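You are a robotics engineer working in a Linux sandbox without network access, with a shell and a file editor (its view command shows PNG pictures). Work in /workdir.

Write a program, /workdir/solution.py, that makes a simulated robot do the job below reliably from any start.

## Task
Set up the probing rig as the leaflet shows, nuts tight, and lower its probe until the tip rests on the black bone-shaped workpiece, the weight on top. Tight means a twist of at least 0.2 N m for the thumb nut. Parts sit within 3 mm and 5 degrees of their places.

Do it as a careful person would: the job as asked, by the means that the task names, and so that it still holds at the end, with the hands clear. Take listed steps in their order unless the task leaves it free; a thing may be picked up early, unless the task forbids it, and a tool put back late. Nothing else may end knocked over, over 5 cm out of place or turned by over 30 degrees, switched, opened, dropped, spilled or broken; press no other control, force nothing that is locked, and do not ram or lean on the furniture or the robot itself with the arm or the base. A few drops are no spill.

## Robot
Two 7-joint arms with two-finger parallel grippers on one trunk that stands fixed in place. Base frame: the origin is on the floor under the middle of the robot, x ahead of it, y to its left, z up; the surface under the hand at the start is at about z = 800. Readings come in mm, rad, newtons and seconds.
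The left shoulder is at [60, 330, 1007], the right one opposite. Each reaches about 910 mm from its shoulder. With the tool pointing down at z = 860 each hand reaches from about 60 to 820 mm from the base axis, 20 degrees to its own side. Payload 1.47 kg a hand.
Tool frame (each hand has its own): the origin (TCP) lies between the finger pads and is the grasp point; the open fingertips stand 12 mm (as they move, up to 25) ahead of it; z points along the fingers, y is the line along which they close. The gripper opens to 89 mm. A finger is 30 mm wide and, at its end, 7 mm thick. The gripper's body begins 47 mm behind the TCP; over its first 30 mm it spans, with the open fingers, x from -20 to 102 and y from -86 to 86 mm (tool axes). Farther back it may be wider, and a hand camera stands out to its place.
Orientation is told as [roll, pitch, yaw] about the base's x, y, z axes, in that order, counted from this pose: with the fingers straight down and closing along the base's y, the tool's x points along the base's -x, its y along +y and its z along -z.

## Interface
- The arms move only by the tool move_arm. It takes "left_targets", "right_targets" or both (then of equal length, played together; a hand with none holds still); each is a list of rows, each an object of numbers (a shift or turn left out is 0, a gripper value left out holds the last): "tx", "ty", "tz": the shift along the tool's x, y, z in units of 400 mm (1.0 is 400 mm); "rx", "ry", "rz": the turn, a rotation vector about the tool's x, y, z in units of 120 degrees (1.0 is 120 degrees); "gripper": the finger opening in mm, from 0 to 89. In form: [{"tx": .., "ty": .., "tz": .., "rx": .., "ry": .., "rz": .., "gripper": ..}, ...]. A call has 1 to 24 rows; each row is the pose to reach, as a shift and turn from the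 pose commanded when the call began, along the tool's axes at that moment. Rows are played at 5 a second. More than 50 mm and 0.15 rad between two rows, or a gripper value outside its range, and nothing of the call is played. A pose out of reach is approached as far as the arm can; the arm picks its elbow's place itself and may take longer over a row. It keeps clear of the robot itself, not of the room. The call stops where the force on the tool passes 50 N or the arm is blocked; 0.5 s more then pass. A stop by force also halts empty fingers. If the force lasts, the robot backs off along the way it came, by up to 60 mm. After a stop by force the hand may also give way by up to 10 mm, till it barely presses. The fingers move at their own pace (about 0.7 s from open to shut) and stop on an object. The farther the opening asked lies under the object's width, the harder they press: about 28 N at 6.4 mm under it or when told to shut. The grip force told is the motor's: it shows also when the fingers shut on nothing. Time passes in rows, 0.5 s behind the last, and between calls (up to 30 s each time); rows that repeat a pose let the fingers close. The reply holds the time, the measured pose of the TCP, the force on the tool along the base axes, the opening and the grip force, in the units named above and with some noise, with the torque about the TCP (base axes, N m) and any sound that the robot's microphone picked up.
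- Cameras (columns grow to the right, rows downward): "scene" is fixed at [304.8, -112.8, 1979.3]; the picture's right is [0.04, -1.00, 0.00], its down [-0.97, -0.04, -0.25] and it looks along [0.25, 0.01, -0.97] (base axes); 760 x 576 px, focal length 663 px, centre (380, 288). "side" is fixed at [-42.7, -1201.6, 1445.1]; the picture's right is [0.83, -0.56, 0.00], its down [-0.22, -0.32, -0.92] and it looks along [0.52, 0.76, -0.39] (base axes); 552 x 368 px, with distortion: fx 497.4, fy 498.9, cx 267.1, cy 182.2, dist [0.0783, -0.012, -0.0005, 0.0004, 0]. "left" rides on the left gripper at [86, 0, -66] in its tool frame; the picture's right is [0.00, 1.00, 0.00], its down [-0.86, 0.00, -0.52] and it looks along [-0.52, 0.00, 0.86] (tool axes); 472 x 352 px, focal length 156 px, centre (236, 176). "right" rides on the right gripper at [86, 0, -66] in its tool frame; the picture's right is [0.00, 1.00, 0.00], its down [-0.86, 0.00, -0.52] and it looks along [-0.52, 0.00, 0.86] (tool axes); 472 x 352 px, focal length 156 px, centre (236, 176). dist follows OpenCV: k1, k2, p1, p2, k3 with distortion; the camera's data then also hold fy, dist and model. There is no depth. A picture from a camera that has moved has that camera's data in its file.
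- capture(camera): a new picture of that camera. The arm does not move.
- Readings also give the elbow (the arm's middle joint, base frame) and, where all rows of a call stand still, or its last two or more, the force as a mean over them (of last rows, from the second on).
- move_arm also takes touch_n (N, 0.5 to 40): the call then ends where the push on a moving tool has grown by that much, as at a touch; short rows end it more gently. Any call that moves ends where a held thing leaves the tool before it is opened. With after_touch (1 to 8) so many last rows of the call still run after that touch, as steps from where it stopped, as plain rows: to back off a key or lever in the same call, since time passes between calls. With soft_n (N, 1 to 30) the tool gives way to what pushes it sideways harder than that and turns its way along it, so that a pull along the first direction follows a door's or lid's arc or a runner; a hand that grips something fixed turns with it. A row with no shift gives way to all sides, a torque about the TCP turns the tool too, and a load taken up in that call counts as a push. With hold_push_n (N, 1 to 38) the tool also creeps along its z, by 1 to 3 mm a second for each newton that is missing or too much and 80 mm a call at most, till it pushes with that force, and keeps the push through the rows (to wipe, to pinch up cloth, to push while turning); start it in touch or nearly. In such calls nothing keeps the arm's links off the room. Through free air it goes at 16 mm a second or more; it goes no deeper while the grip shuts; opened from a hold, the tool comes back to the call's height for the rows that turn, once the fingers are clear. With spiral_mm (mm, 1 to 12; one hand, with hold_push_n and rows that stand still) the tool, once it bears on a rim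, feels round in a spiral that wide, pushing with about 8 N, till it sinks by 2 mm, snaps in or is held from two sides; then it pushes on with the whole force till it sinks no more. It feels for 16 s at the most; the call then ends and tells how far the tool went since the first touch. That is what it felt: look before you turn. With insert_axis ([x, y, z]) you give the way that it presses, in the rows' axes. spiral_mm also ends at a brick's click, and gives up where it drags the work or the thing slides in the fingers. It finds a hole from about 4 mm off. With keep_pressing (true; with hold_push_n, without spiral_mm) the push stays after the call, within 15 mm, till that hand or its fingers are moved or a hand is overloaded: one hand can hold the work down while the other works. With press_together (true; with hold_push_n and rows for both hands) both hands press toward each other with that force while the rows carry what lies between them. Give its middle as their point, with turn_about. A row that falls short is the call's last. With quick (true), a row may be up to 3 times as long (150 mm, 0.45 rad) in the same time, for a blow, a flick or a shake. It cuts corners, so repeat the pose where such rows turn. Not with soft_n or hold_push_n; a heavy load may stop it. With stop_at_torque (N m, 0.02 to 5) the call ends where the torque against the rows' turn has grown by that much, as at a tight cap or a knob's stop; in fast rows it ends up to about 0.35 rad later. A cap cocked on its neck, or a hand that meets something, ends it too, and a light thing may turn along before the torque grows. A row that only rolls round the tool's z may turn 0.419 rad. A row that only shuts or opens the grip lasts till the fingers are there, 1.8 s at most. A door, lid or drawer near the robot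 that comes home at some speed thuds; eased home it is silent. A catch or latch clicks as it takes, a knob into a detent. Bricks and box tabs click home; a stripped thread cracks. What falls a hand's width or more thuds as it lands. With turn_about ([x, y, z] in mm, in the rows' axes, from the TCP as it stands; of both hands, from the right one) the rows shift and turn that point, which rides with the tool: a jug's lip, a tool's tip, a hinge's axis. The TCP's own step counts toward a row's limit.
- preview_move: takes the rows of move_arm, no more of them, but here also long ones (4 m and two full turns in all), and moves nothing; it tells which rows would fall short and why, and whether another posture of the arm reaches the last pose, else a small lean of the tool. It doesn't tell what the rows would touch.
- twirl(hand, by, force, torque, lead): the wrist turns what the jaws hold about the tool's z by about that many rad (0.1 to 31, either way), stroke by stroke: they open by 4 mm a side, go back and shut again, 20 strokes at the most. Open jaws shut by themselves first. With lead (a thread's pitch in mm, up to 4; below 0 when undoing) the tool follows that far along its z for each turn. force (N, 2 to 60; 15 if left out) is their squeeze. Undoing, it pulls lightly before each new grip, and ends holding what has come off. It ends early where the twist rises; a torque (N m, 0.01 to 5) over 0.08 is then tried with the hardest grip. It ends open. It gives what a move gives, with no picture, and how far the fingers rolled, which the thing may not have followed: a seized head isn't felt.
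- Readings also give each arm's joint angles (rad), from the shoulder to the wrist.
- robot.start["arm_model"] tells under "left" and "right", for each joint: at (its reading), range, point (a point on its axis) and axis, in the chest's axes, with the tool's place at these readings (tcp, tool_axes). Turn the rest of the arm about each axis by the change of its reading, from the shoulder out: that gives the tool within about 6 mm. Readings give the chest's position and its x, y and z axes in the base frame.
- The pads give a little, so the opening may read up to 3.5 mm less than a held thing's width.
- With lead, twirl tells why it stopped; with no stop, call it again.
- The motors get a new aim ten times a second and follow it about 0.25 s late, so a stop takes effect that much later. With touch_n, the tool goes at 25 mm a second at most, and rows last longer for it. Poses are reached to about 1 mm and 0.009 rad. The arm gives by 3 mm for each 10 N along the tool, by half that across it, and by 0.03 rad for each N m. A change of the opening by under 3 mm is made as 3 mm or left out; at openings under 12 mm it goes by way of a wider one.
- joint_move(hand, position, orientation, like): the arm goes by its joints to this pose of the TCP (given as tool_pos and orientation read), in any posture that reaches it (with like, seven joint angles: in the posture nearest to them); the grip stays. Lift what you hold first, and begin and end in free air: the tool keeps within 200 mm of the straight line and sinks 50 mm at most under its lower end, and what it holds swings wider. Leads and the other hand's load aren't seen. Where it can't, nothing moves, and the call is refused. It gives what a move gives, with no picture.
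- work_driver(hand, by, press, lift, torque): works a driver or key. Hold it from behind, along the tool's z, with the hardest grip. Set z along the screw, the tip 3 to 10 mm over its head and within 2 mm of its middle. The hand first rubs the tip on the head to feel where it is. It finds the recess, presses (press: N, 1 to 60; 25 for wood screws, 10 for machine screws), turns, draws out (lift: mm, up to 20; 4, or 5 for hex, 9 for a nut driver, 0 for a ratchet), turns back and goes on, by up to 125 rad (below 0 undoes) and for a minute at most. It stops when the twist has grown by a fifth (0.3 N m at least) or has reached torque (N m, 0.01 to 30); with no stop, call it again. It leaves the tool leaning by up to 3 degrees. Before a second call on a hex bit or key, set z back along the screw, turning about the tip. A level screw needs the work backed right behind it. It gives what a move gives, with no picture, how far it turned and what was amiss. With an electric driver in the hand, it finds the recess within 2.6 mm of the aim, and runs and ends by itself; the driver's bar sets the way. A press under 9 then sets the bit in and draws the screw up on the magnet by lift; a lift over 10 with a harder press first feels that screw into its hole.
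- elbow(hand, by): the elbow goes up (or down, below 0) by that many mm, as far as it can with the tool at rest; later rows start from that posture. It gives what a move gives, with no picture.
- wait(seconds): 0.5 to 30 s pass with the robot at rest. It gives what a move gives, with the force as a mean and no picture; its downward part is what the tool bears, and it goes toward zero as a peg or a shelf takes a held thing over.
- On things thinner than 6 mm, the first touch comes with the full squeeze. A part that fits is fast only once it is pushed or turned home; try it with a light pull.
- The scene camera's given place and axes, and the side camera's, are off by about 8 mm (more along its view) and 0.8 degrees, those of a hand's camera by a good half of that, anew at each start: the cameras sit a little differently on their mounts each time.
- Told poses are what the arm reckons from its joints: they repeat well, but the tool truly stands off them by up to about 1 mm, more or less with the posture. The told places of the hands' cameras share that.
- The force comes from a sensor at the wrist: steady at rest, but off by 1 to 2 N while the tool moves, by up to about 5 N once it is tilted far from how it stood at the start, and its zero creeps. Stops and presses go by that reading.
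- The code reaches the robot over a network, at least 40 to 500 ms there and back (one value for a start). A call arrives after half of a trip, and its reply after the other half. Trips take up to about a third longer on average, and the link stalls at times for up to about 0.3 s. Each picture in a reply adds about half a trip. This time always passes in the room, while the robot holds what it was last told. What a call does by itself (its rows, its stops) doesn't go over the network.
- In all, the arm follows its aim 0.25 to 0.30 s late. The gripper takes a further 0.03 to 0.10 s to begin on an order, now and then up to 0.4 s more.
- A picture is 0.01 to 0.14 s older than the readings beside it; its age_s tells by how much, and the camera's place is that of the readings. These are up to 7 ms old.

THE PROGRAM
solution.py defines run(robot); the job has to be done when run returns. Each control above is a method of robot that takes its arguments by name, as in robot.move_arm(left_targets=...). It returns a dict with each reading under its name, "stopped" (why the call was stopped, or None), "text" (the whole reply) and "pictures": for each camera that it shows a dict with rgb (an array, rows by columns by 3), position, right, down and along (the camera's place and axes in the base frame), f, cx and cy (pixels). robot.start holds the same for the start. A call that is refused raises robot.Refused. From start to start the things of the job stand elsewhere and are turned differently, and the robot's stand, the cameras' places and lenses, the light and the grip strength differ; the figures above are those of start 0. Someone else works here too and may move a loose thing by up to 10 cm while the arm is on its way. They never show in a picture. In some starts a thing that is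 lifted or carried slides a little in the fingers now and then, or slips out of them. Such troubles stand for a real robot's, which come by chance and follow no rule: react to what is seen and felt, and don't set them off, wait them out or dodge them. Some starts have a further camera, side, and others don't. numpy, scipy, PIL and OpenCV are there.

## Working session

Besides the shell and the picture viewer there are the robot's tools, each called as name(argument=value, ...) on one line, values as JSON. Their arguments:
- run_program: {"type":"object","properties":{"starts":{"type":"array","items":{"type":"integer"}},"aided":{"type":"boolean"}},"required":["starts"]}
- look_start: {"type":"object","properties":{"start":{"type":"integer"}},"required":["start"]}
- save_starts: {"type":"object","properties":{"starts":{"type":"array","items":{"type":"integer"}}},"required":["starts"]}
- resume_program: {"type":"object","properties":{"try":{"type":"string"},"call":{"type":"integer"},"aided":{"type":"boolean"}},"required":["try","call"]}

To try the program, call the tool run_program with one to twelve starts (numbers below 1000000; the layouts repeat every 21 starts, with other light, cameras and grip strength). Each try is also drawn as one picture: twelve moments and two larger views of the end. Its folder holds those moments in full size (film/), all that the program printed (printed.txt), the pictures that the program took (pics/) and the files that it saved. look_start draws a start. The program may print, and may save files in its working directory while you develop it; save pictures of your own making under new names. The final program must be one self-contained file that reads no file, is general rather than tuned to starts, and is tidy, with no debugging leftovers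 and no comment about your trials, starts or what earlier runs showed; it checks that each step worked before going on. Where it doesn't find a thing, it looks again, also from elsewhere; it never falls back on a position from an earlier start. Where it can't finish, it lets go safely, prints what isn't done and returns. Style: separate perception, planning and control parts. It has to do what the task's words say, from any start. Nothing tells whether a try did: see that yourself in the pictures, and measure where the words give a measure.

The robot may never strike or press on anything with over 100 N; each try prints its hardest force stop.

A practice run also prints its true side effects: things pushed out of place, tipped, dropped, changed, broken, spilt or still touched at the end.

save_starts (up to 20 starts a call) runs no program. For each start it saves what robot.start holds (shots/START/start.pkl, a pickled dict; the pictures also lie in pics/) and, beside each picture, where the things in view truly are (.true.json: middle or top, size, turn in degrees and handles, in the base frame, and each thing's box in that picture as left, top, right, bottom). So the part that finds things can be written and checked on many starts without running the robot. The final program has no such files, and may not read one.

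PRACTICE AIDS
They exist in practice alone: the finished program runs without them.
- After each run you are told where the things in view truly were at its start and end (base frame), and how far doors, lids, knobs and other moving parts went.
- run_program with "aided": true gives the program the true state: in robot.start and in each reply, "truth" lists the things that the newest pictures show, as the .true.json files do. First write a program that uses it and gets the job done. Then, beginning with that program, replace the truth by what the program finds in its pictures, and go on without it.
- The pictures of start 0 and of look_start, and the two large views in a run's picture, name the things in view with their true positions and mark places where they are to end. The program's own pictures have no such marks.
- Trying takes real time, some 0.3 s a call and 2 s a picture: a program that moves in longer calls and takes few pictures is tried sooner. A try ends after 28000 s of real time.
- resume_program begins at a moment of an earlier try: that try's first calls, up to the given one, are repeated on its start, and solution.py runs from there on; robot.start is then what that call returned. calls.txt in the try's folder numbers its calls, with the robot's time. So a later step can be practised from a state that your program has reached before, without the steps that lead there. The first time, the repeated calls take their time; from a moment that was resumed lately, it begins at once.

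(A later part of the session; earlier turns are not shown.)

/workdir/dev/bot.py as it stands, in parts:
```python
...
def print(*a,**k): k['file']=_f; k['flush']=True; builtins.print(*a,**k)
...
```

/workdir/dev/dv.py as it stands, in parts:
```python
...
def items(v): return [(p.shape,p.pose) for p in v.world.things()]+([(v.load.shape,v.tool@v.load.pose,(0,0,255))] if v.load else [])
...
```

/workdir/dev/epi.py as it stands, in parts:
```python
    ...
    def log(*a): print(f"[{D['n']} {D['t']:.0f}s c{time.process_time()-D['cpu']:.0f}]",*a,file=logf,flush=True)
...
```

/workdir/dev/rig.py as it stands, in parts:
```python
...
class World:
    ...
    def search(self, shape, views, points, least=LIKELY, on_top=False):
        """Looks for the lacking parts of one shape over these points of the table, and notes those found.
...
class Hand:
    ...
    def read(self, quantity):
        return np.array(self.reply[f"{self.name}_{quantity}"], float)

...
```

```bash
cd /workdir; cat src/c_perception.py
```

```text
# ======================================================================================================================
# Perception
# ======================================================================================================================

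DIRECTIONS = 8


def told_camera(picture):
    return pose(picture["position"], rotation_from_axes([picture["right"], picture["down"], picture["along"]]))


class View:
    """A picture with its camera, its edge and colour maps, and the place of the hand that took it."""

    def __init__(self, picture, told, correction=np.eye(4), tool=None, opening=None):
        self.told = told
        self.focal, self.centre = float(picture["f"]), np.array([picture["cx"] - 0.5, picture["cy"] - 0.5])
        self.tool, self.opening = tool, opening
        self.image = cv2.GaussianBlur(np.float32(picture["rgb"]), (0, 0), 0.7)
        self.rows, self.columns = self.image.shape[:2]
        self.correct(correction)
        self._find_tones()
        self._find_edges(np.float32(picture["rgb"]))

    def correct(self, correction):
        """Takes the camera's true seat on its mount into account."""
        self.camera = self.told @ correction
        self.eye = self.camera[:3, 3]
        self.to_camera = inverse(self.camera)
        self.depth = self.hand_depth = np.full((self.rows, self.columns), np.inf, np.float32)
        if self.tool is not None:
            boxes = finger_boxes(self.opening) + housing_boxes(self.opening)[:3]
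            for box in boxes:
                self._paint(self.depth, apply(self.tool, lattice(*box)), 0.0)
            self.depth = self.hand_depth = cv2.erode(self.depth, np.ones((3, 3)))

    def from_tool(self):
        """The same view, told in the frame of the tool that took it."""
        view = copy.copy(self)
        view.camera = inverse(self.tool) @ self.camera
        view.eye, view.to_camera, view.tool = view.camera[:3, 3], inverse(view.camera), np.eye(4)
        return view

    def project(self, points):
        local = apply(self.to_camera, points)
        return local[..., :2] * self.focal / np.maximum(local[..., 2:], 5.0) + self.centre, local[..., 2]

    def hide_behind(self, parts, plates=()):
        """Notes at what depth known parts cover the picture, and blanks out the edges of known plates."""
        self.depth = np.full_like(self.hand_depth, np.inf)
        pieces = [piece for part in parts for piece in part.pieces()]
        pixels, depths = self.project(np.reshape([piece.mean(0) for piece in pieces], (-1, 3)))
        for index in np.argsort(-depths):
            if depths[index] > 20.0 and np.abs(pixels[index] - self.centre).max() < self.columns:
                self._paint(self.depth, pieces[index], depths[index])
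        self.depth = np.minimum(cv2.erode(self.depth, np.ones((3, 3))), self.hand_depth)
        blank = np.zeros(self.depth.shape, np.uint8)
        for plate in plates:
            pixels, depths, _, lengths, _ = outline_in(self, plate.shape, plate.pose[None], True)
            blank.ravel()[self.cells(pixels[0], depths[0])[0][lengths[0] > 0.0]] = 1 + plate.shape.printed
        self.depth[(cv2.dilate(blank, np.ones((3, 3))) > 0) | (cv2.dilate(blank, np.ones((5, 5))) > 1)] = 0.0

    def cells(self, pixels, depths, slack=6.0):
        """Flat pixel indices of projected points, and whether the points are in plain view."""
        column, row = np.rint(pixels[..., 0]).astype(np.int32), np.rint(pixels[..., 1]).astype(np.int32)
        inside = (column > 1) & (column < self.columns - 2) & (row > 1) & (row < self.rows - 2) & (depths > 20.0)
        index = (row * self.columns + column) * inside
        return index, inside & (self.depth.ravel()[index] > depths + slack)

    def _paint(self, canvas, points, value):
        pixels = np.clip(self.project(points)[0], -3000, 3000)
        cv2.fillConvexPoly(canvas, cv2.convexHull(np.int32(np.rint(pixels))), float(value))

    def _find_tones(self):
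        colours = self.image[self.hand_depth > 0][::7]
        light = colours.sum(1)
        table = np.median(colours[(light >= np.percentile(light, 65)) & (light <= np.percentile(light, 92))], 0)
        table = np.maximum(table, table[0] * np.array([1.0, 0.8, 0.65]))
        red, green, blue = np.moveaxis((self.image + 6.0) / (table + 6.0), -1, 0)
        is_red = (red > 1.55 * green) & (red > 1.4 * blue) & (red > 0.22)
        is_brass = (blue < 0.62 * green) & (green > 0.62 * red) & (red > 0.2)
        is_blue = (blue > 1.75 * red) & (blue > 0.25)
        plain = ~(is_red | is_brass | is_blue)
        self.tones = np.stack([plain & (green > 0.14), plain & (green < 0.52), is_red, is_brass, is_blue]).reshape(5, -1)

    def _find_edges(self, raw):
        smooth = cv2.GaussianBlur(raw, (0, 0), 1.0)
        crisp = smooth - 0.6 * cv2.GaussianBlur(raw, (0, 0), 3.0)
        dx, dy = (cv2.Sobel(crisp, cv2.CV_32F, *order, scale=1 / 8) for order in ((1, 0), (0, 1)))
        xx, yy, xy = (dx * dx).mean(2), (dy * dy).mean(2), (dx * dy).mean(2)
        steepness = np.sqrt(np.hypot(xx - yy, 2 * xy))
        angle = 0.5 * np.arctan2(2 * xy, xx - yy)
        self.noise = max(0.3, float(np.percentile(steepness[self.hand_depth > 0], 45)))
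        column, row = np.meshgrid(np.arange(self.columns, dtype=np.float32), np.arange(self.rows, dtype=np.float32))
        crest = np.ones(steepness.shape, bool)
        for side in (-1.0, 1.0):
            crest &= steepness >= cv2.remap(steepness, column + side * np.cos(angle), row + side * np.sin(angle),
                                            cv2.INTER_LINEAR)
        floor = 2.6 * self.noise + 0.2 * cv2.dilate(steepness, np.ones((7, 7)))
        strength = crest * steepness ** 3 / (steepness ** 3 + floor ** 3)
        narrow, wide = [], []
        for k in range(DIRECTIONS):
            aligned = np.float32(strength * np.maximum(np.cos(2 * (angle - k * np.pi / DIRECTIONS)), 0.0) ** 2)
            narrow.append(cv2.GaussianBlur(cv2.dilate(aligned, np.ones((3, 3))) * 0.7 + aligned * 0.3, (0, 0), 0.5))
            spread = cv2.GaussianBlur(cv2.dilate(aligned, np.ones((3, 3))), (0, 0), 1.3)
            wide.append(np.clip(1.3 * (spread - 0.6 * cv2.blur(spread, (17, 17))), 0.0, 1.0))
        self.distances = [cv2.distanceTransform(np.uint8(~cue).reshape(crest.shape), cv2.DIST_L1, 3, dstType=cv2.CV_8U).ravel()
                          for cue in (strength > 0.35, *self.tones[1:])]
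        self.edges = {False: np.uint8(np.array(narrow) * 255).ravel(), True: np.uint8(np.array(wide) * 255).ravel()}


def outline_in(view, shape, poses, fine):
    """A shape's marks in a view: pixels, depths, unit normals and lengths in pixels, with the marks themselves."""
    relative = np.float32(view.to_camera @ poses)
    eyes = -np.einsum("nji,nj->ni", relative[:, :3, :3], relative[:, :3, 3])
    marks = shape.marks(eyes, fine)
    spin = np.swapaxes(relative[:, :3, :3], 1, 2)
    points, tangents = marks.points @ spin + relative[:, None, :3, 3], marks.tangents @ spin
    depths = np.maximum(points[..., 2], 5.0)
    rays = points[..., :2] / depths[..., None]
    run = tangents[..., :2] - rays * tangents[..., 2:]
    stretch = np.sqrt(run[..., 0] ** 2 + run[..., 1] ** 2) + 1e-6
    normals = np.stack([-run[..., 1], run[..., 0]], -1) / stretch[..., None]
    return rays * view.focal + np.float32(view.centre), depths, normals, marks.lengths * stretch * view.focal / depths, marks


def score(shape, poses, views, wide=False):
    """How well the views bear out each pose, from 0 to 1: edges where they belong, and the right colours."""
    found, sought, right_colour, coloured = np.zeros((4, len(poses)), np.float32)
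    centres = apply(poses, shape.anchor)
    for view in views:
        pixels, depths = view.project(centres)
        margin = shape.size * view.focal / np.maximum(depths, 20.0)
        near = (depths > 20.0) & np.all(np.abs(pixels - view.centre) < view.centre + margin[:, None], axis=1)
        if view.tool is not None:
            near &= np.linalg.norm(centres - view.eye, axis=1) < 330.0 + shape.size
        chosen = np.flatnonzero(near)
        for batch in np.array_split(chosen, len(chosen) // 1500 + 1) if len(chosen) else ():
            pixels, depths, normals, lengths, marks = outline_in(view, shape, poses[batch], False)
            index, seen = view.cells(pixels, depths)
            direction = np.rint(np.arctan2(normals[..., 1], normals[..., 0]) * (DIRECTIONS / np.pi)).astype(np.int32)
            lengths = lengths * seen
            response = view.edges[wide][(direction % DIRECTIONS) * (view.rows * view.columns) + index]
            found[batch] += np.sum(lengths * response, 1) / 255
            sought[batch] += lengths.sum(1)
            if len(marks.tones):
                index, seen = view.cells(*view.project(apply(poses[batch], marks.spots)))
                weights = marks.spot_weights * seen
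                right_colour[batch] += np.sum(weights * view.tones[marks.tones, index], 1)
                coloured[batch] += weights.sum(1)
    return found / (sought + 40.0) * (0.15 + 0.85 * (right_colour + 1e-3) / (coloured + 1e-3))


def plainness(view, shape, before, after):
    """By how many pixels the visible marks of a shape move, on average, from one pose to another."""
    pixels, _, _, lengths, marks = outline_in(view, shape, before[None], True)
    moved = view.project(apply(after, marks.points[0]))[0]
    return np.average(np.linalg.norm(moved - pixels[0], axis=1), weights=lengths[0] + 1e-6)


def best_apart(shape, poses, scores, count, spacing, angle=0.5):
    """Indices of the best poses that differ from one another."""
    order = np.argsort(-scores)[:6000]
    centres, axes = apply(poses[order], shape.anchor), poses[order, :3, 2 if shape.round else 0]
    alive, kept = np.ones(len(order), bool), []
    while alive.any() and len(kept) < count:
        k = np.argmax(alive)
        kept.append(order[k])
        alive &= (np.linalg.norm(centres - centres[k], axis=1) > spacing) | (axes @ axes[k] < np.cos(angle))
    return np.array(kept, int)


def climb(shape, poses, views, spread, rounds=6, tries=40):
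    """Improves each pose by a shrinking random search; `spread` holds the first step sizes along and about x, y, z."""
    random = np.random.default_rng(0)
    for k in range(rounds):
        steps = random.normal(size=(len(poses), tries, 6)) * spread * 0.72 ** k
        steps[:, 0] = 0.0
        trials = twisted(poses[:, None], steps, apply(poses, shape.anchor)[:, None])
        scores = score(shape, trials.reshape(-1, 4, 4), views, wide=k < rounds // 2).reshape(len(poses), tries)
        poses = trials[np.arange(len(poses)), scores.argmax(1)]
    return poses, scores.max(1)


def match_edges(view, shape, frame, width, floor):
    """Looks for the edge (or printed line) next to each visible mark.

    Gives the marks' places, how far their pictures move along the normal for a shift of one mm, the offsets to the
    edges in pixels, the edges' strengths from 0 to 1, and the marks' lengths in pixels."""
    pixels, depths, normals, lengths, marks = outline_in(view, shape, frame[None], True)
    points = apply(frame, marks.points[0])
    keep = view.cells(pixels[0], depths[0], -4.0)[1] & (lengths[0] > 0.05) & (points[:, 2] > floor)
    pixels, depths, normals, lengths = (array[0][keep] for array in (pixels, depths, normals, lengths))
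    if len(pixels) < 4:
        return None
    reach = np.ceil(2.5 * width) + 3.0
    offsets = np.arange(-reach, reach + 0.1, 0.5)
    profile = 0.0
    for aside in (-1.0, 0.0, 1.0):
        path = pixels[:, None] + normals[:, None] * offsets[:, None] + aside * normals[:, None, ::-1] * [-1, 1]
        profile += cv2.remap(view.image, np.float32(path), None, cv2.INTER_LINEAR, borderMode=cv2.BORDER_REPLICATE) / 3
    if shape.printed:
        grey = profile.mean(2)
        signal, offsets = np.maximum(grey[:, 4:-4] - np.maximum(grey[:, :-8], grey[:, 8:]), 0.0) / 4, offsets[4:-4]
        peaks = grey[:, 4:-4]
    else:
        signal, offsets = np.sqrt(np.mean((profile[:, 3:] - profile[:, :-3]) ** 2, 2)) / 1.5, offsets[:-3] + 0.75
        peaks = signal
    floor = 4.5 * view.noise + 0.25 * signal.max(1, keepdims=True)
    strength = (signal ** 3 / (signal ** 3 + floor ** 3))[:, 1:-1]
    before, here, after = peaks[:, :-2], peaks[:, 1:-1], peaks[:, 2:]
    strength *= (here >= before) & (here > after)
    places = offsets[1:-1] + np.clip(0.25 * (before - after) / np.minimum(before + after - 2 * here, -1e-6), -0.3, 0.3)
    choice = np.argmax(strength * np.exp(-0.5 * (places / width) ** 2), 1)
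    rows = np.arange(len(pixels))
    slope = np.c_[normals * view.focal, -np.sum(normals * (pixels - view.centre), 1)] / depths[:, None]
    return points[keep], slope @ view.camera[:3, :3].T, places[rows, choice], strength[rows, choice], lengths


@dataclass
class Fit:
    pose: np.ndarray
    support: float
    seen: float
    information: np.ndarray


def fit(shape, frame, views, spread, widths=(2.5, 2.0, 1.5, 1.2, 1.0, 0.8, 0.8), play=0.6, axes=np.eye(3),
        floor=0.0, extras=()):
    """Draws a pose onto the edges in the views.

    `spread` is how far the pose may be off along and about `axes`, and `play` how far each camera may be off. Edges
    below `floor` are left out; `extras` are parts that are fixed in the same frame."""
    start = frame
    pivot = apply(frame, shape.anchor)
    basis = np.kron(np.eye(2), axes) * spread
    state = np.zeros(6 + 3 * len(views))
    support = seen = 0.0
    for width in widths:
        matrix, vector = np.eye(len(state)), -state.copy()
        support = seen = 0.0
        for (k, view), member in itertools.product(enumerate(views), [Part(shape, np.eye(4)), *extras]):
            own = np.r_[0:6, 6 + 3 * k:9 + 3 * k]
            matched = match_edges(view, member.shape, shifted(frame, play * state[own[6:]]) @ member.pose, width, floor)
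            if matched is None:
                continue
            points, slopes, offsets, strengths, lengths = matched
            jacobian = np.c_[np.c_[slopes, np.cross(points - pivot, slopes)] @ basis, play * slopes]
            weights = strengths * np.minimum(lengths, 4.0) / (1 + (offsets / (0.7 * width)) ** 2) ** 2
            matrix[np.ix_(own, own)] += jacobian.T @ (jacobian * weights[:, None])
            vector[own] += jacobian.T @ (weights * offsets)
            support += np.sum(lengths * strengths * np.exp(-0.5 * (offsets / 0.8) ** 2))
            seen += lengths.sum()
        state += 1.25 * np.linalg.solve(matrix, vector) if width > widths[-1] else np.linalg.solve(matrix, vector)
        frame = twisted(start, basis @ state[:6], pivot)
    covariance = basis @ np.linalg.inv(matrix)[:6, :6] @ basis.T
    return Fit(frame, support / (seen + 30.0), seen, np.linalg.inv(covariance + 1e-10 * np.eye(6)))


def leeway(across, up=1e-3, tilted=1e-5, turned=1e-5):
    """A spread for `fit`."""
    return np.array([across, across, up, tilted, tilted, turned])


def around(frame, pivot, reach, step, angles):
< truncated lines 266-561 >
...         self.search_base(views)
        self.follow_swaying(views)
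        for side, tray in enumerate(self.trays):
            if apart(tray[:3, 3], spot) < reach + TRAY.size:
                self.follow_tray(side, views)
        for part in [part for part in self.loose if apart(part.centre, spot) < reach]:
            if not self.follow_part(part, views):
                self.miss(part)
        on_place = None
        if step not in self.mounted and self.lacking(step.shape) and apart(self.goal(step)[:3, 3], spot) < reach:
            on_place = self.find_on_place(step, views)
        points = spot + lattice(*[spaced(-reach, reach, 4.0)] * 2, [0.0])
        for shape in PART_SHAPES:
            rival = on_place.support + 0.1 if on_place and shape is step.shape else 0.0
            self.search(shape, views, points[apart(points, spot) <= reach], max(self.LIKELY, rival))
        if on_place and on_place.support > self.PRESENT and self.lacking(step.shape):
            self.loose.append(Part(step.shape, on_place.pose, examined=True))
        for part in self.loose:
            part.examined |= apart(part.centre, spot) < 40.0
            if step not in self.mounted and part.shape is step.shape and self.in_place(step, part.pose):
                self.loose = [other for other in self.loose if other is not part]
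                self.mounted[step] = inverse(self.base) @ part.pose
        self.clear_missed(step, views)

    def clear_missed(self, step, views):
        """Frees the room of missed parts that have turned up, are plainly gone or would bar the step that is due."""
        present = self.loose + [Part(step.shape, self.goal(step))]
        self.missed = [part for part in self.missed if self.lacking(part.shape) and not self.gone([part], views)
                       and not any(overlap(part, other) for other in present)]

    def search(self, shape, views, points, least=LIKELY, on_top=False):
        """Looks for the lacking parts of one shape over these points of the table, and notes those found.

        They are taken to rest on the table or a plate or, with `on_top`, also on other things."""
        if not self.lacking(shape):
            return
        ground = self.ground(self.things() if on_top else ())
        places = np.c_[points[:, :2], ground.height(points, 4.5)]
        earlier = [part.pose for part in self.missed if part.shape is shape and apart(points, part.centre).min() < 10.0]
        foreign = Terrain(TABLE_LEVEL, [piece for plate in self.plates()[:2] for piece in plate.pieces()] + self.clutter())
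        candidates = []

        def add(parts, prior):
            for part in parts:
                part.support += prior - 0.12 * sum(overlap(part, decoy) for decoy in self.decoys if decoy.shape is shape)
                part.support -= 0.1 * (foreign.height(part.centre) > TABLE_LEVEL)
                if self.on_table(part.centre, 15.0) and foreign.height(part.centre) < TABLE_LEVEL + 25.0:
                    candidates.append(part)

        self.mask(views)
        add(judged(shape, earlier, views, ground), 0.04)
        for rank, rotations in enumerate(attitudes(shape)):
            if self.lacking(shape):
                self.mask(views)
                add(find_candidates(shape, views, ground, places, rotations, self.lacking(shape)), -0.015 * min(rank, 3) ** 1.5)
                self._accept(candidates, max(least, self.SURE))
        self._accept(candidates, least)

    def _accept(self, candidates, least):
        for part in sorted(candidates, key=lambda candidate: -candidate.support):
            if (part.support >= least and self.lacking(part.shape)
                    and not any(overlap(part, other) for other in self.loose + self.things()[len(self.holders()):])):
                self.loose.append(part)

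    def follow_base(self, views, load=None):
        """Refits the base, which shifts at a touch; tells whether the views bear it out as far as they show it."""
        found = self._fit_base(self.base, views, load)
        if found.seen < 350.0:
            return True
        if found.support > 0.4:
            self.base = found.pose
        return found.support > 0.4

    def search_base(self, views, load=None):
        """Looks for the base round the place where it stood; tells whether it was found."""
        for view in views:
            view.hide_behind([Part(load.shape, view.tool @ load.pose)] if load else [])
        poses = around(raised(self.base, -BASE_THICKNESS), BASE.anchor, 126.0, 6.0, np.arange(-1.6, 1.6, 0.05))
        poses = poses[best_apart(BASE, poses, score(BASE, poses, views, wide=True), 6, 12.0, 0.1)]
        poses = raised(climb(BASE, poses, views, np.array([3.0, 3.0, 0.0, 0.0, 0.0, 0.025]))[0], BASE_THICKNESS)
        fits = [self._fit_base(frame @ pose(np.zeros(3), about("z", angle)), views, load)
                for frame in poses for angle in (0.0, np.pi)]
        best = max(fits, key=lambda found: found.support)
        if best.support > 0.4:
            self.base = best.pose
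        return best.support > 0.4

    def _fit_base(self, frame, views, load):
        known, self.base = self.base, frame
        self.mask(views, BASE, load)
        self.base = known
        return fit(BASE_PRINT, frame, views, leeway(2.0, turned=0.015), play=0.4,
                   extras=[Part(BASE, pose(-BASE_THICKNESS * UP))])

    def follow_tray(self, side, views):
        """Looks for a tray that the views should show and do not; what lies on it goes along with it."""
        for view in views:
            view.hide_behind([])
        before = self.trays[side]
        staying = fit(TRAY, before, views, leeway(2.0, turned=0.01))
        if staying.seen < 400.0 or staying.support > 0.45:
            return
        found = find_plate(TRAY, views, before, 104.0, 0.5)
        if found.seen > 400.0 and found.support > staying.support + 0.2:
            self.trays[side] = found.pose
            for part in self.loose:
                if np.all(np.abs(apply(inverse(before), part.centre)[:2]) < TRAY_OUTLINE.max(0)):
                    part.pose = found.pose @ inverse(before) @ part.pose
                    part.support, part.examined = self.LIKELY, False

    def follow_part(self, part, views):
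        """Refits a loose part; tells whether the views show it where it was or close by."""
        self.mask(views, part)
        shape, ground = part.shape, self.ground()
        found = refit_resting(shape, part.pose, views, ground)
        rivals = around(found.pose, shape.anchor, 15.0, 1.5, np.array([0.0, -4.0, 4.0, -8.0, 8.0]) / shape.size)
        merits = score(shape, rivals, views)
        if merits.max() > 1.3 * score(shape, found.pose[None], views)[0] + 0.03:
            found = refit_resting(shape, rivals[merits.argmax()], views, ground)
        if found.support < 0.45 and len(views) > 1:
            spread = np.array([3.0] * 3 + [min(0.15, 4.0 / shape.size)] * 3)
            rivals, merits = climb(shape, np.tile(found.pose, (6, 1, 1)), views, spread, rounds=8)
            rival = refit_resting(shape, refine(shape, rivals[merits.argmax()], views).pose, views, ground)
            if rival.support > found.support + 0.1 and grounded(shape, rival.pose, ground):
                found = rival
        if found.support < (0.22 if apart(apply(found.pose, shape.anchor), part.centre) < 6.0 else self.SURE):
            return False
        part.pose = found.pose
        return True

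    def gone(self, parts, views):
        """Those of the parts that the views should show and do not."""
        self.mask(views)
        fits = {part: fit(part.shape, part.pose, views, leeway(2.0, 2.0, 0.02, 0.02)) for part in parts
                if min(np.linalg.norm(part.centre - view.eye) for view in views) < 220.0}
        return [part for part, found in fits.items() if found.seen > 80.0 and found.support < 0.12]

    def fit_mounted(self, step, frame, views, spread, load=None):
        self.mask(views, step, load)
        return fit(step.shape, frame, views, spread, floor=apply(self.base, step.place)[2] + step.sunk - 1.0)

    def find_on_place(self, step, views):
        """Fits a step's part anywhere on its way down into its place and, if it sways, at any lean."""
        self.mask(views, step)
        goal, heights = self.goal(step), np.arange(0.0, step.stroke + 3.0, 1.0)
        poses, priors = raised(goal, heights), np.where(heights < step.thread + 1.5, 1.1, 1.0)
        if step.sways:
            leans = np.sinh(np.arange(-22, 23) * 0.09) * 0.09
            moves = lattice([0.0], [0.0], [0.0, -6.0, -13.0], leans, leans, [0.0])
            moves = moves[(moves[:, 2] == 0.0) | (np.hypot(moves[:, 3], moves[:, 4]) > 0.12)]
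            poses = np.vstack([poses, twisted(goal, moves, apply(self.base, GUIDE_CENTRE))])
            priors = np.r_[priors, 1.1 - 0.4 * np.hypot(moves[:, 3], moves[:, 4])]
        spread = leeway(1.5, 1.0, 0.02) if step.sways else leeway(0.8, 1.0, 0.5 / step.shape.size, 0.25 / step.shape.size)
        return self.fit_mounted(step, poses[np.argmax(score(step.shape, poses, views) * priors)], views, spread)

    def in_place(self, step, frame):
        """Whether a step's part sits where it belongs in this pose, anywhere on its thread or at any lean in its guide."""
        goal, shape = self.goal(step), step.shape
        if step.sways:
            real, planned = (apply(one, shape.anchor) - apply(self.base, GUIDE_CENTRE) for one in (frame, goal))
            lean = np.arccos(unit(real)[2])
            return lean < 0.4 and -3.0 - 13.0 * (lean > 0.12) < np.linalg.norm(real) - np.linalg.norm(planned) < 3.0
        goal = raised(goal, np.clip(frame[2, 3] - goal[2, 3], 0.0, step.thread))
        askew = tilt(frame) if shape.round else gap(frame, goal)[1]
        return np.linalg.norm(apply(frame, shape.anchor) - apply(goal, shape.anchor)) < 2.7 and askew < 0.08

    def upright(self, step):
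        """The pose of a swaying part when it stands plumb in the middle of the bridge's hole."""
        guide = next(other for other in STEPS if other.shape is BUSH)
        return raised(self.goal(guide), step.place[2] - guide.place[2])

    def offset(self, step):
        """How far, and which way, a mounted part's middle stands beside its place in the leaflet."""
        return self.base[:3, :2] @ (apply(self.mounted[step], step.shape.anchor) - step.place)[:2]

    def follow_swaying(self, views):
        """Refits the probe and the weight on it against the rest of the rig, as far as the views show them."""
        swaying, seen = [step for step in self.mounted if step.sways], []
        views = [self._set_on_rig(view) for view in views if swaying]
        for step in swaying:
            found = self.find_on_place(step, views)
            if found.support > self.PRESENT and found.seen > 200.0 and self.in_place(step, found.pose):
                self.mounted[step] = inverse(self.base) @ found.pose
                seen.append(step)
        if len(seen) == 2:
            probe, weight = seen
            on_top = Part(weight.shape, pose(np.subtract(weight.place, probe.place)))
            for view in views:
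                view.hide_behind(self.things(*seen))
            found = fit(probe.shape, self.base @ self.mounted[probe], views, leeway(1.5, 0.5, 0.02), play=0.2,
                        floor=self.goal(probe)[2, 3], extras=[on_top])
            self.mounted[probe] = inverse(self.base) @ found.pose
            self.mounted[weight] = self.mounted[probe] @ on_top.pose

    def _set_on_rig(self, view):
        """A copy of a view whose camera is moved to where the firm parts of the rig show that it was."""
        view = copy.copy(view)
        view.hide_behind(self.things())
        firm = [Part(step.shape, local) for step, local in self.mounted.items()
                if step.shape in (BRIDGE, NUT, BUSH, BALL)]
        found = fit(BASE_PRINT, self.base, [view], leeway(1.2, 1.0, 0.004, 0.004), (2.0, 1.5, 1.2, 1.0, 0.8, 0.8), 0.0,
                    extras=[Part(BASE, pose(-BASE_THICKNESS * UP)), *firm])
        view.correct(inverse(view.told) @ self.base @ inverse(found.pose) @ view.camera)
        return view

    def follow_mates(self, step, views, load):
        """Refits the parts that a step's part goes onto."""
        for mate in step.mates:
            if mate not in STUDS:
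                spread = leeway(0.7, 0.3, 0.01) if mate.sways else leeway(0.5, 0.3, 0.003, 0.005)
                found = self.fit_mounted(mate, self.base @ self.mounted[mate], views, spread, load)
                self.mounted[mate] = inverse(self.base) @ found.pose

    def goal(self, step):
        """Where a step's part is to go, given how its mates really stand."""
        frame = pose(step.place)
        if step.mates:
            tops = [mate.shape.height * UP for mate in step.mates]
            planned = np.array([mate.place + top for mate, top in zip(step.mates, tops)])
            real = np.array([apply(self.mounted[mate], top) for mate, top in zip(step.mates, tops)])
            turned = np.arctan2(*(real[-1] - real[0] + [1e-3, 0.0, 0.0])[1::-1])
            frame = pose(step.place + np.mean(real - planned, 0) * [1.0, 1.0, 0.0], about("z", turned))
        return self.base @ frame

    def follow_load(self, load, views, lifted_along):
        """The pose in which a held part now sits in the tool's frame.

        The grasp tells its place better than a picture does, so that place stands unless the views plainly show that
        the part has swung or slid between the pads: against the way it was lifted, downwards, or in between."""
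        for view in views:
            view.hide_behind([], self.plates() + self.things() + [Part(BASE_PRINT, self.base)])
        pads = np.array([0.0, 0.0, finger_reach(views[-1].opening) - 8.0])
        moves = lattice(np.arange(-3.0, 3.1, 1.0), [0.0], np.arange(-3.0, 18.1, 0.75), [0.0], np.arange(-6, 7) * 0.04, [0.0])
        prior = np.exp(-np.abs(moves) @ [0.06, 0.0, 0.005, 0.0, 1.2, 0.0])
        unmoved = np.all(np.abs(moves) <= [1.1, 0.0, 1.6, 0.0, 0.01, 0.0], axis=1)
        slopes = [np.arctan2(-up[0], -up[2]) for up in (lifted_along, views[-1].tool[2, :3])]
        views = [view.from_tool() for view in views]
        options, staying = [], 0.0
        for axes in about("y", spaced(min(slopes), max(slopes), 0.6)):
            poses = twisted(load.pose, moves @ np.kron(np.eye(2), axes).T, pads)
            merits = score(load.shape, poses, views) * prior
            options.append((merits.max(), poses[merits.argmax()], axes))
            staying = max(staying, merits[unmoved].max())
        merit, frame, axes = max(options, key=lambda option: option[0])
        if merit < 1.2 * staying + 0.02 or plainness(views[-1], load.shape, load.pose, frame) < 3.0:
            return load.pose
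        spread = np.array([0.4, 0.2, 1.5, 0.003, 0.01, 0.003])
        return fit(load.shape, frame, views, spread, (1.5, 1.2, 1.0, 0.8, 0.8), 0.0, axes).pose
```

```bash
cd /workdir; sed -n 264,563p src/c_perception.py
```

```text
def around(frame, pivot, reach, step, angles):
    """Poses shifted over the table and turned about the vertical."""
    shifts = spaced(-reach, reach, step)
    moves = lattice(shifts, shifts, [0.0], [0.0], [0.0], angles)
    return twisted(frame, moves, apply(frame, pivot))


def find_in_scene(shape, view, places, angles):
    """The best few poses of a large flat thing in the scene camera's picture."""
    poses = pose(places[:, None], about("z", angles)).reshape(-1, 4, 4)
    dark = view.tones[DARK][view.cells(*view.project(apply(poses, shape.spots[::2])))[0]].mean(1)
    poses = poses[dark > 0.6]
    if not len(poses):
        return []
    poses = poses[best_apart(shape, poses, score(shape, poses, [view], wide=True), 8, 25.0, 0.2)]
    poses, scores = climb(shape, poses, [view], np.array([4, 4, 6, 0, 0, 3.0 / shape.size]), rounds=8)
    return [poses[k] for k in np.argsort(-scores)]


def find_print(view, guess, reach, angles):
    """Fits the base's printed pattern in one picture, searching round a guess."""
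    poses = around(guess, np.zeros(3), reach, 2.5, angles)
    poses = poses[best_apart(BASE_PRINT, poses, score(BASE_PRINT, poses, [view], wide=True), 4, 6.0, 0.1)]
    poses, scores = climb(BASE_PRINT, poses, [view], np.array([2, 2, 4, 0.01, 0.01, 0.02]), rounds=8, tries=60)
    return fit(BASE_PRINT, poses[scores.argmax()], [view], leeway(9.0, 9.0, 0.03, 0.05), play=0.0)


def find_plate(shape, views, guess, reach, turned):
    """Fits a tray or board that lies flat near a guess."""
    poses = around(guess, shape.anchor, reach, 4.0, spaced(-turned, turned, 0.025))
    poses = poses[best_apart(shape, poses, score(shape, poses, views, wide=True), 3, 8.0, 0.05)]
    fits = [fit(shape, frame, views, leeway(3.0, turned=0.02)) for frame in poses]
    return max(fits, key=lambda found: found.support)


def calibrate(sightings, base):
    """Finds the base and a hand camera's seat on its mount from (view, fit) pairs made with the camera as told."""
    arm_error = np.diag([0.5] * 3 + [0.002] * 3) ** 2
    whiten = [np.linalg.cholesky(np.linalg.inv(np.linalg.inv(found.information) + arm_error)).T for _, found in sightings]

    def unpack(values):
        return pose([values[0], values[1], base[2, 3]], about("z", values[2])), pose(values[3:6], turn(values[6:]))

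    def misfit(values):
        frame, seat = unpack(values)
        rows = [values[3:] / ([8.0] * 3 + [0.012] * 3)]
        for (view, found), scale in zip(sightings, whiten):
            expected = view.told @ inverse(view.told @ seat) @ frame
            shift = apply(expected, BASE_PRINT.anchor) - apply(found.pose, BASE_PRINT.anchor)
            rows.append(scale @ np.r_[shift, turn_vector(expected[:3, :3] @ found.pose[:3, :3].T)])
        return np.concatenate(rows)

    start = np.r_[base[:2, 3], heading(base), np.zeros(6)]
    return unpack(least_squares(misfit, start, loss="soft_l1", f_scale=2.0, x_scale="jac").x)


def resting_poses(shape, places, rotations):
    """The shape in each rotation with its anchor over each place and its lowest point at that place's height."""
    turned = shape.anchor @ np.swapaxes(rotations, 1, 2)
    turned[:, 2] = np.min(rotations[:, 2] @ shape.skin.T, 1)
    return pose(places[:, None] - turned, rotations).reshape(-1, 4, 4)


def likely_places(shape, views, places, height):
    """The places over which most views show the shape's colour or, for bare metal, some edge."""
    points = places + (height if shape.round else shape.height + 3.0) * UP
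    hits, looks = np.zeros((2, len(places)))
    for view in views:
        pixels, depths = view.project(points)
        index, seen = view.cells(pixels, depths)
        seen &= np.linalg.norm(points - view.eye, axis=1) < 330.0
        bare = shape.radius * view.focal / np.maximum(depths, 20.0) if shape.cue in (METAL, BLUE) else 0.0
        hits += seen * (view.distances[shape.cue][index] <= np.maximum(6.0, 1.3 * bare + 1.0))
        looks += seen
    return places[hits > 0.55 * looks + 0.3]


def overlap(first, second):
    """Whether two parts would take up the same room."""
    if np.linalg.norm(first.centre - second.centre) > 2.0 * (first.shape.size + second.shape.size):
        return False
    return any(np.any(one.shape.contains(apply(inverse(one.pose) @ other.pose, other.shape.core)))
               for one, other in ((first, second), (second, first)))


def grounded(shape, poses, ground):
    """Which poses rest on or near the ground without lying inside it."""
    return ((ground.headroom(apply(poses, shape.core), -3.0) > -1.0)
            & (ground.headroom(apply(poses, shape.skin), 0.0) < 14.0))


def settled(shape, frame, ground):
    """The pose set down on the level surface that it all but stands or lies on, or the pose as it is."""
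    slack = 0.09 if shape.size < 30.0 else 0.035
    flat = unit(frame[:3, 2] * [1.0, 1.0, 0.0])
    for axis in (UP, -UP, flat) if shape in (DOWEL, COLUMN, BUSH) else (UP, -UP):
        if frame[:3, 2] @ axis > np.cos(slack):
            frame = aligned(frame, axis, shape.anchor)
            drop = apply(frame, shape.skin)[:, 2].min() - ground.height(apply(frame, shape.anchor), 1.5)
            if abs(drop) < 4.5:
                return raised(frame, -drop)
    skin = apply(frame, shape.skin)
    drop = max(ground.headroom(skin, 0.0), min(ground.headroom(skin, -3.0), 0.0))
    return raised(frame, -drop) if -4.5 < drop < 2.5 else frame


def refit_resting(shape, frame, views, ground, across=1.5):
    """Refits a part that rests on the ground, keeping it there."""
    frame = settled(shape, frame, ground)
    wobble = 1e-3 if tilt(frame) < 1e-3 else 0.5 / shape.size
    found = fit(shape, frame, views, leeway(across, 0.3, wobble, min(0.1, across / shape.size)))
    found.pose = settled(shape, found.pose, ground)
    return found


def slide_along(shape, frame, views):
    """The best of the poses along the shape's long axis."""
    poses = frame @ pose(np.outer(np.arange(-12.0, 12.1, 1.5), UP if shape.round else [1.0, 0.0, 0.0]))
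    return poses[np.argmax(score(shape, poses, views))]


def refine(shape, frame, views):
    wobble = min(0.15, 3.0 / shape.size)
    return fit(shape, frame, views, leeway(3.0, 3.0, wobble, wobble))


def attitudes(shape):
    """Sets of rotations in which a part may be found, the likeliest set first."""
    def all_round(count, lean_axis, leans):
        count //= 1 + (shape.reversible and leans[0] != 1.0)
        span = np.pi if shape.reversible and leans[0] != 1.0 else 2 * np.pi
        return np.vstack([about("z", np.arange(count) * span / count) @ about(lean_axis, lean) for lean in leans])

    if not shape.round:
        return [all_round(120 if shape is BRIDGE else 48, "x", leans) for leans in ([0.0], [-0.6, 0.6], [-1.57, 1.57])]
    lying = all_round(60 if shape is PROBE else 36 if shape is COLUMN else 24, "y", [np.pi / 2])
    if shape is PROBE:
        return [np.eye(3)[None], lying] + [all_round(48, "y", [lean]) for lean in (1.35, 1.15, 0.95, 0.75, 0.55, 0.35, 1.8, 2.0)]
    return [np.eye(3)[None], lying, all_round(16, "y", [1.0])] + [about("x", [np.pi])] * (shape in (BUSH, NUT))


def find_candidates(shape, views, ground, places, rotations, count):
    """Candidates for a part that rests at one of the places in about one of the rotations."""
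    height = np.median(apply(resting_poses(shape, np.zeros((1, 3)), rotations), shape.anchor)[:, 2])
    poses = resting_poses(shape, likely_places(shape, views, places, height), rotations)
    poses = poses[ground.headroom(apply(poses, shape.core[::3]), 0.0) > -7.0]
    if not len(poses):
        return []
    starts = 10 + 4 * count if len(rotations) == 1 or not shape.round else 50
    poses = poses[best_apart(shape, poses, score(shape, poses, views, wide=True), starts, 9.0)]
    poses, scores = climb(shape, poses, views, np.array([2.0] * 3 + [min(0.15, 4.0 / shape.size)] * 3))
    scores *= grounded(shape, poses, ground)
    return judged(shape, poses[best_apart(shape, poses, scores, count + 3, 12.0)], views, ground)


def judged(shape, poses, views, ground):
    """Parts fitted from these rough poses, each with how well the views bear it out."""
    fits = [refit_resting(shape, refine(shape, slide_along(shape, frame, views), views).pose, views, ground)
            for frame in poses]
    poses = np.array([found.pose for found in fits]).reshape(-1, 4, 4)
    scores = score(shape, poses, views) * grounded(shape, poses, ground)
    return [Part(shape, found.pose, float(np.sqrt(found.support * value))) for found, value in zip(fits, scores)]


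def changed_places(before, after, known):
    """Places on the table where a fixed camera's picture has changed, but for the known parts; the plainest first."""
    after.hide_behind(known)
    excused = cv2.dilate(np.uint8(np.isfinite(after.depth)), np.ones((25, 25))) > 0
    change = np.abs(cv2.GaussianBlur(after.image - before.image, (0, 0), 0.7)).max(2)
    change = cv2.GaussianBlur(np.maximum(change - 3.0 * np.median(change) - 6.0, 0.0) * ~excused, (0, 0), 4.0)
    rows, columns = np.nonzero((change == cv2.dilate(change, np.ones((61, 61)))) & (change > 0.4))
    order = np.argsort(-change[rows, columns])
    rays = np.c_[(np.c_[columns, rows][order] - after.centre) / after.focal, np.ones(len(rows))] @ after.camera[:3, :3].T
    return after.eye + rays * (TABLE_LEVEL + 12.0 - after.eye[2]) / rays[:, 2:]


class World:
    """What is known of the bench, the base and the parts.

    Parts are `loose` or `mounted`. A `missed` part was not seen again where it was, but its room stays barred until it
    turns up; `decoys` looked like parts and were none; `unexplored` is room where anything may stand."""

    SURE, LIKELY, PRESENT = 0.52, 0.36, 0.3

    def __init__(self, scene):
        """Starts from the scene camera's picture, which shows the bench and the base roughly."""
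        places = lattice(np.arange(450.0, 850.0, 6.0), np.arange(-250.0, 250.0, 6.0), [TABLE_LEVEL])
        self.bench = self._best(find_in_scene(BENCH, scene, places, np.radians(np.arange(-9.0, 9.1, 1.5))), "bench")
        self.bench[2, 3] = TABLE_LEVEL
        places = apply(self.bench, lattice(np.arange(-280.0, 60.0, 6.0), np.arange(-200.0, 200.0, 6.0), [0.0]))
        self.base = self._best(find_in_scene(BASE, scene, places, np.radians(np.arange(0.0, 180.0, 3.0))), "base")
        self.base[2, 3] = TABLE_LEVEL + BASE_THICKNESS
        self.trays = [self.bench @ pose([*place, 0.0]) for place in TRAY_PLACES]
        self.loose, self.missed, self.decoys = [], [], []
        self.mounted = {stud: pose(stud.place) for stud in STUDS}
        self.unexplored = [apply(self.bench, prism(TABLE_OUTLINE, 0.0, 85.0)),
                           apply(self.base, prism(BASE_OUTLINE, 0.0, STUD_HEIGHT)),
                           apply(self.trays[1], prism(circle(55.0, TUBE_PLACE), 0.0, TRAY_HEIGHT + PROBE.height))]

    @staticmethod
    def _best(poses, name):
        if not poses:
            raise Setback(f"the {name} was not found")
        return poses[0]

    def plates(self):
        return [Part(BOARD, self.bench), Part(PLATE, self.bench), Part(BASE, raised(self.base, -BASE_THICKNESS)),
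                *(Part(TRAY, tray) for tray in self.trays)]

    def holders(self):
        return [Part(shape, tray @ pose([*place, TRAY_HEIGHT])) for tray, holders in zip(self.trays, TRAY_HOLDERS)
                for shape, place in holders]

    def things(self, *without):
        """All that stands on the plates and the table, but for the given loose parts or steps' parts."""
        return (self.holders() + [part for part in self.loose if part not in without]
                + [Part(step.shape, self.base @ local) for step, local in self.mounted.items() if step not in without])

    def ground(self, things=()):
        return Terrain(TABLE_LEVEL, [piece for part in [*self.plates(), *things] for piece in part.pieces()])

    def terrain(self, *without):
        parts = self.plates() + self.things(*without) + self.missed
        return Terrain(TABLE_LEVEL, [piece for part in parts for piece in part.pieces()] + self.clutter() + self.unexplored)

    def clutter(self):
        """The room that is taken by things that do not belong to the job."""
        return [apply(self.bench, piece) for piece in BENCH_CLUTTER]

    def on_table(self, points, margin):
        places = apply(inverse(self.bench), points)[..., :2]
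        return np.all((places > TABLE_OUTLINE.min(0) + margin) & (places < TABLE_OUTLINE.max(0) - margin), -1)

    @contextlib.contextmanager
    def unsure_of(self, step, spot=None):
        """Bars the table round a spot, or all of it, for a while, and the places where a tall part may stand unseen."""
        outline = apply(self.bench, at_height(TABLE_OUTLINE, 0.0))[:, :2] if spot is None else circle(140.0, spot[:2])
        self.unexplored = [prism(outline, TABLE_LEVEL, TABLE_LEVEL + 85.0), *Part(step.shape, self.goal(step)).pieces()]
        if self.lacking(PROBE):
            stands = [self.probe_in_tube().pose] + ([self.goal(step)] if step.shape is PROBE else [])
            self.unexplored += [apply(stand, prism(circle(40.0), 0.0, PROBE.height)) for stand in stands]
        try:
            yield
        finally:
            self.unexplored = []

    def table_points(self, side, area):
        """Points over a stretch of the bench's left (0) or right (1) side, given by its ranges of x and y."""
        return apply(self.bench, lattice(*(np.arange(*span, 4.0) for span in area), [0.0]) * [1, 1 - 2 * side, 1])

    def probe_in_tube(self):
        return Part(PROBE, self.trays[1] @ pose([*TUBE_PLACE, TRAY_HEIGHT]))

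    def miss(self, part, decoy=False):
        self.loose = [other for other in self.loose if other is not part]
        self.missed.append(part)
        if decoy:
            self.decoys.append(part)

    def snapshot(self):
        """Copies of the base and of all things as they stand now."""
        return [copy.copy(part) for part in [Part(BASE, raised(self.base, -BASE_THICKNESS)), *self.things()]]

    def mask(self, views, without=None, load=None):
        """Prepares views for looking at one thing: the others hide what is behind them, and their edges do not count."""
        high = isinstance(without, Step) and without.place[2] + without.shape.height > 90.0
        plates = [] if high or without is BASE else self.plates() + [Part(BASE_PRINT, self.base)]
        things = self.things(without)
        for view in views:
            view.hide_behind(things + ([Part(load.shape, view.tool @ load.pose)] if load else []), plates)

    def lacking(self, shape):
        """How many parts of this shape are neither mounted nor known to lie about."""
        return sum(step.shape is shape and step not in self.mounted for step in STEPS) - len(self.at_hand(shape))

    def at_hand(self, shape):
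        return [part for part in self.loose if part.shape is shape]

    def doubtful(self):
        """The loose parts that were seen only from afar, and either not clearly or not standing upright."""
        return [part for part in self.loose if not part.examined and (part.support < self.SURE or tilt(part.pose) > 0.05)]

    def in_the_way(self, step):
        """The loose parts that lie where a step's part is to go."""
        footprint = Terrain(0.0, Part(step.shape, self.goal(step)).pieces())
        return [part for part in self.loose if footprint.height(part.skin, 3.0).max() > 0.0]

    def lying_over(self, part):
        """The other loose parts that this one would lift with it."""
        footprint = Terrain(np.inf, part.pieces())
        return [other for other in self.loose
                if other is not part and np.sum(other.skin[:, 2] > footprint.height(other.skin) - 2.0) > 4]

    def review(self, step, views, spot, reach):
        """Finds anew what lies within reach of a spot, at a time when the given step is due."""
        if apart(self.base[:3, 3], spot) < reach + BASE.size and not self.follow_base(views):
            self.search_base(views)
        self.follow_swaying(views)
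        for side, tray in enumerate(self.trays):
```

```bash
cd /workdir/dev; cat dv.py | head -70; python3 dv.py 036_start158 h0 320 323 328 334 2>&1 | tail -3; grep -n "" ../runs/036_start158/log.txt | awk -F'[\\[ ]' '$2>=530 && $2<=549' | grep -v " l \| r " | cut -c1-210
```

```text
from rig import *
import rig,pickle,glob,sys,time,os
from data import draw,zoom,NAMES,SH
from vw import sheet
np.set_printoptions(precision=2,suppress=True,linewidth=200)
ALL=list(STUDS)+STEPS
if os.path.exists('/workdir/pics/a.png'): os.remove('/workdir/pics/a.png')
def mkworld(s):
    w=World.__new__(World); w.base,w.bench,w.trays,w.unexplored=s['base'],s['bench'],s['trays'],s['unexplored']; w.decoys=[Part(SH[n],P) for n,P in s.get('decoys',[])]; w.missed=[Part(SH[n],P) for n,P in s.get('missed',[])]
    w.loose=[Part(SH[n],*r) for n,*r in s['loose']]; w.mounted={ALL[i]:P for i,P in s['mounted'].items()}; return w
def rd(run): return sorted(glob.glob(f'/workdir/runs/{run}*'))[0]
def lv(run,n):
    n=min(ns(run),key=lambda k:abs(k-n))
    d=pickle.load(open(f'{rd(run)}/dbg/v{n:04d}.pkl','rb')); v=View(d['picture'],d['told'],d['seat'],d['tool'],d['opening']); v.rgb=d['picture']['rgb']; v.truth=d['truth']; v.n=n
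    v.load=d['load'] and Part(SH[d['load'][0]],d['load'][1]); v.world=mkworld(d['world']); return v
def ns(run): return [int(f[-8:-4]) for f in sorted(glob.glob(f'{rd(run)}/dbg/v*.pkl'))]
def items(v): return [(p.shape,p.pose) for p in v.world.things()]+([(v.load.shape,v.tool@v.load.pose,(0,0,255))] if v.load else [])
if __name__=='__main__':
    run=sys.argv[1]; mode=sys.argv[2]; ims=[]
    for n in map(int,sys.argv[3:]):
        v=lv(run,n)
        if mode[0]=='h': ims.append(zoom(v,items(v) if mode=='h' else [],apply(v.tool,[0,0,25.]),55,400))
        else: ims.append(draw(v,items(v) if mode=='f' else [],1.5))
    sheet(ims,min(len(ims),3 if mode[0]=='h' else 2),'a.png')
482:[532 800s c133] SETBACK the round workpiece was not found
494:[548 847s c134]   fit _fit_base base p sup 0.79 seen 5731 moved [ 0.2  1.  -0. ] [-0. -0. -1.] TRUTH [-0.3  0.3] yaw -20.98/-21.0
495:[548 847s c134]   fit follow_part thumb  sup 0.69 seen 467 moved [-0.2  0.9 -0.1] [0. 0. 0.] 
496:[548 847s c134]   fit fit_mounted round  sup 0.31 seen 292 moved [ 0.2 -0.3 -0.3] [ 6. -5.  0.] TRUTH [-0.8  0.3  0.7] tilt 0.4/0
497:[548 847s c137] REVIEW [473. -42. 833.] 150.0 5 views; new: lacking []
498:[548 847s c137] === STEP 6 bowed workpiece
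499:[548 847s c137] PLAN bowed workpiece [587. 197. 819.] tilt 0 sup 0.68 L cost 0.7 grasp 0.22 lean 0>0 direct [382. -14. 818.] 0
```

View /workdir/pics/a.png

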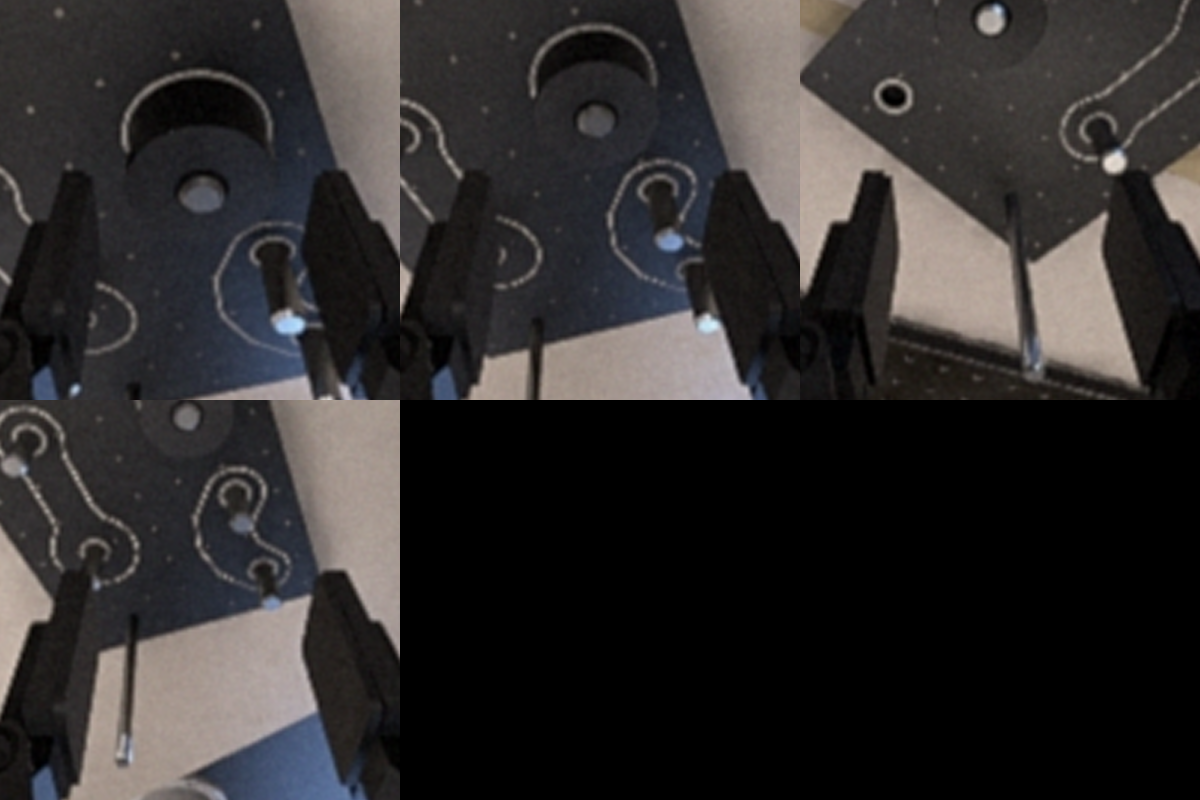

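```bash
cd /workdir; python3 - <<'X'
import glob,re,collections,numpy as np
R=collections.defaultdict(list)
for f in sorted(glob.glob('runs/03[0-6]_*/log.txt')):
    L=open(f).read().split('\n')
    for i,l in enumerate(L):
        m=re.search(r'fit fit_mounted (\S+)\s+sup ([\d.]+) seen (\d+)',l)
        if m and i+1<len(L) and ('=== STEP' in L[i+1] or 'not seen in its place' in L[i+1] or ('thumb' in l and 'move_' in L[i+1] and '_fit_base' in L[i-1] and 'wait' in L[i-2])):
            R[m[1]].append((float(m[2]),int(m[3]),f.split('/')[1],'BAD' if 'not seen' in L[i+1] else ''))
for k,v in R.items():
    v.sort(); print(k,len(v),'median',v[len(v)//2][0],[x for x in v[:5]])
X
```

```text
dowel 100 median 0.47 [(0.35, 58, '034_start134', 'BAD'), (0.36, 23, '034_start142', ''), (0.36, 75, '036_start154', ''), (0.36, 85, '034_start135', ''), (0.37, 42, '036_start153', '')]
round 20 median 0.44 [(0.28, 239, '036_start158', 'BAD'), (0.34, 278, '034_start136', ''), (0.37, 272, '036_start154', ''), (0.4, 251, '034_start139', ''), (0.4, 279, '034_start104', '')]
bowed 20 median 0.48 [(0.33, 387, '034_start135', ''), (0.34, 332, '034_start106', ''), (0.41, 511, '036_start153', ''), (0.44, 384, '034_start104', ''), (0.45, 411, '036_start154', '')]
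bone-s 20 median 0.49 [(0.34, 552, '036_start150', ''), (0.35, 476, '034_start136', ''), (0.36, 345, '034_start106', ''), (0.43, 219, '034_start135', ''), (0.43, 406, '036_start154', '')]
datum 20 median 0.63 [(0.53, 178, '034_start135', ''), (0.55, 152, '034_start136', ''), (0.58, 161, '036_start158', ''), (0.59, 162, '036_start162', ''), (0.6, 139, '034_start106', '')]
column 40 median 0.72 [(0.59, 313, '036_start164', ''), (0.62, 217, '034_start130', ''), (0.64, 305, '036_start154', ''), (0.65, 266, '036_start148', ''), (0.66, 284, '036_start153', '')]
bridge 20 median 0.83 [(0.75, 1250, '036_start164', ''), (0.76, 952, '034_start140', ''), (0.79, 1246, '034_start106', ''), (0.79, 1266, '036_start148', ''), (0.8, 1248, '036_start154', '')]
thumb 26 median 0.75 [(0.65, 321, '036_start148', ''), (0.65, 351, '034_start142', ''), (0.69, 307, '034_start134', ''), (0.7, 352, '036_start164', ''), (0.71, 349, '036_start154', '')]
guide 20 median 0.66 [(0.5, 300, '036_start158', ''), (0.56, 279, '036_start150', ''), (0.62, 289, '034_start134', ''), (0.63, 347, '034_start104', ''), (0.63, 392, '036_start164', '')]
```

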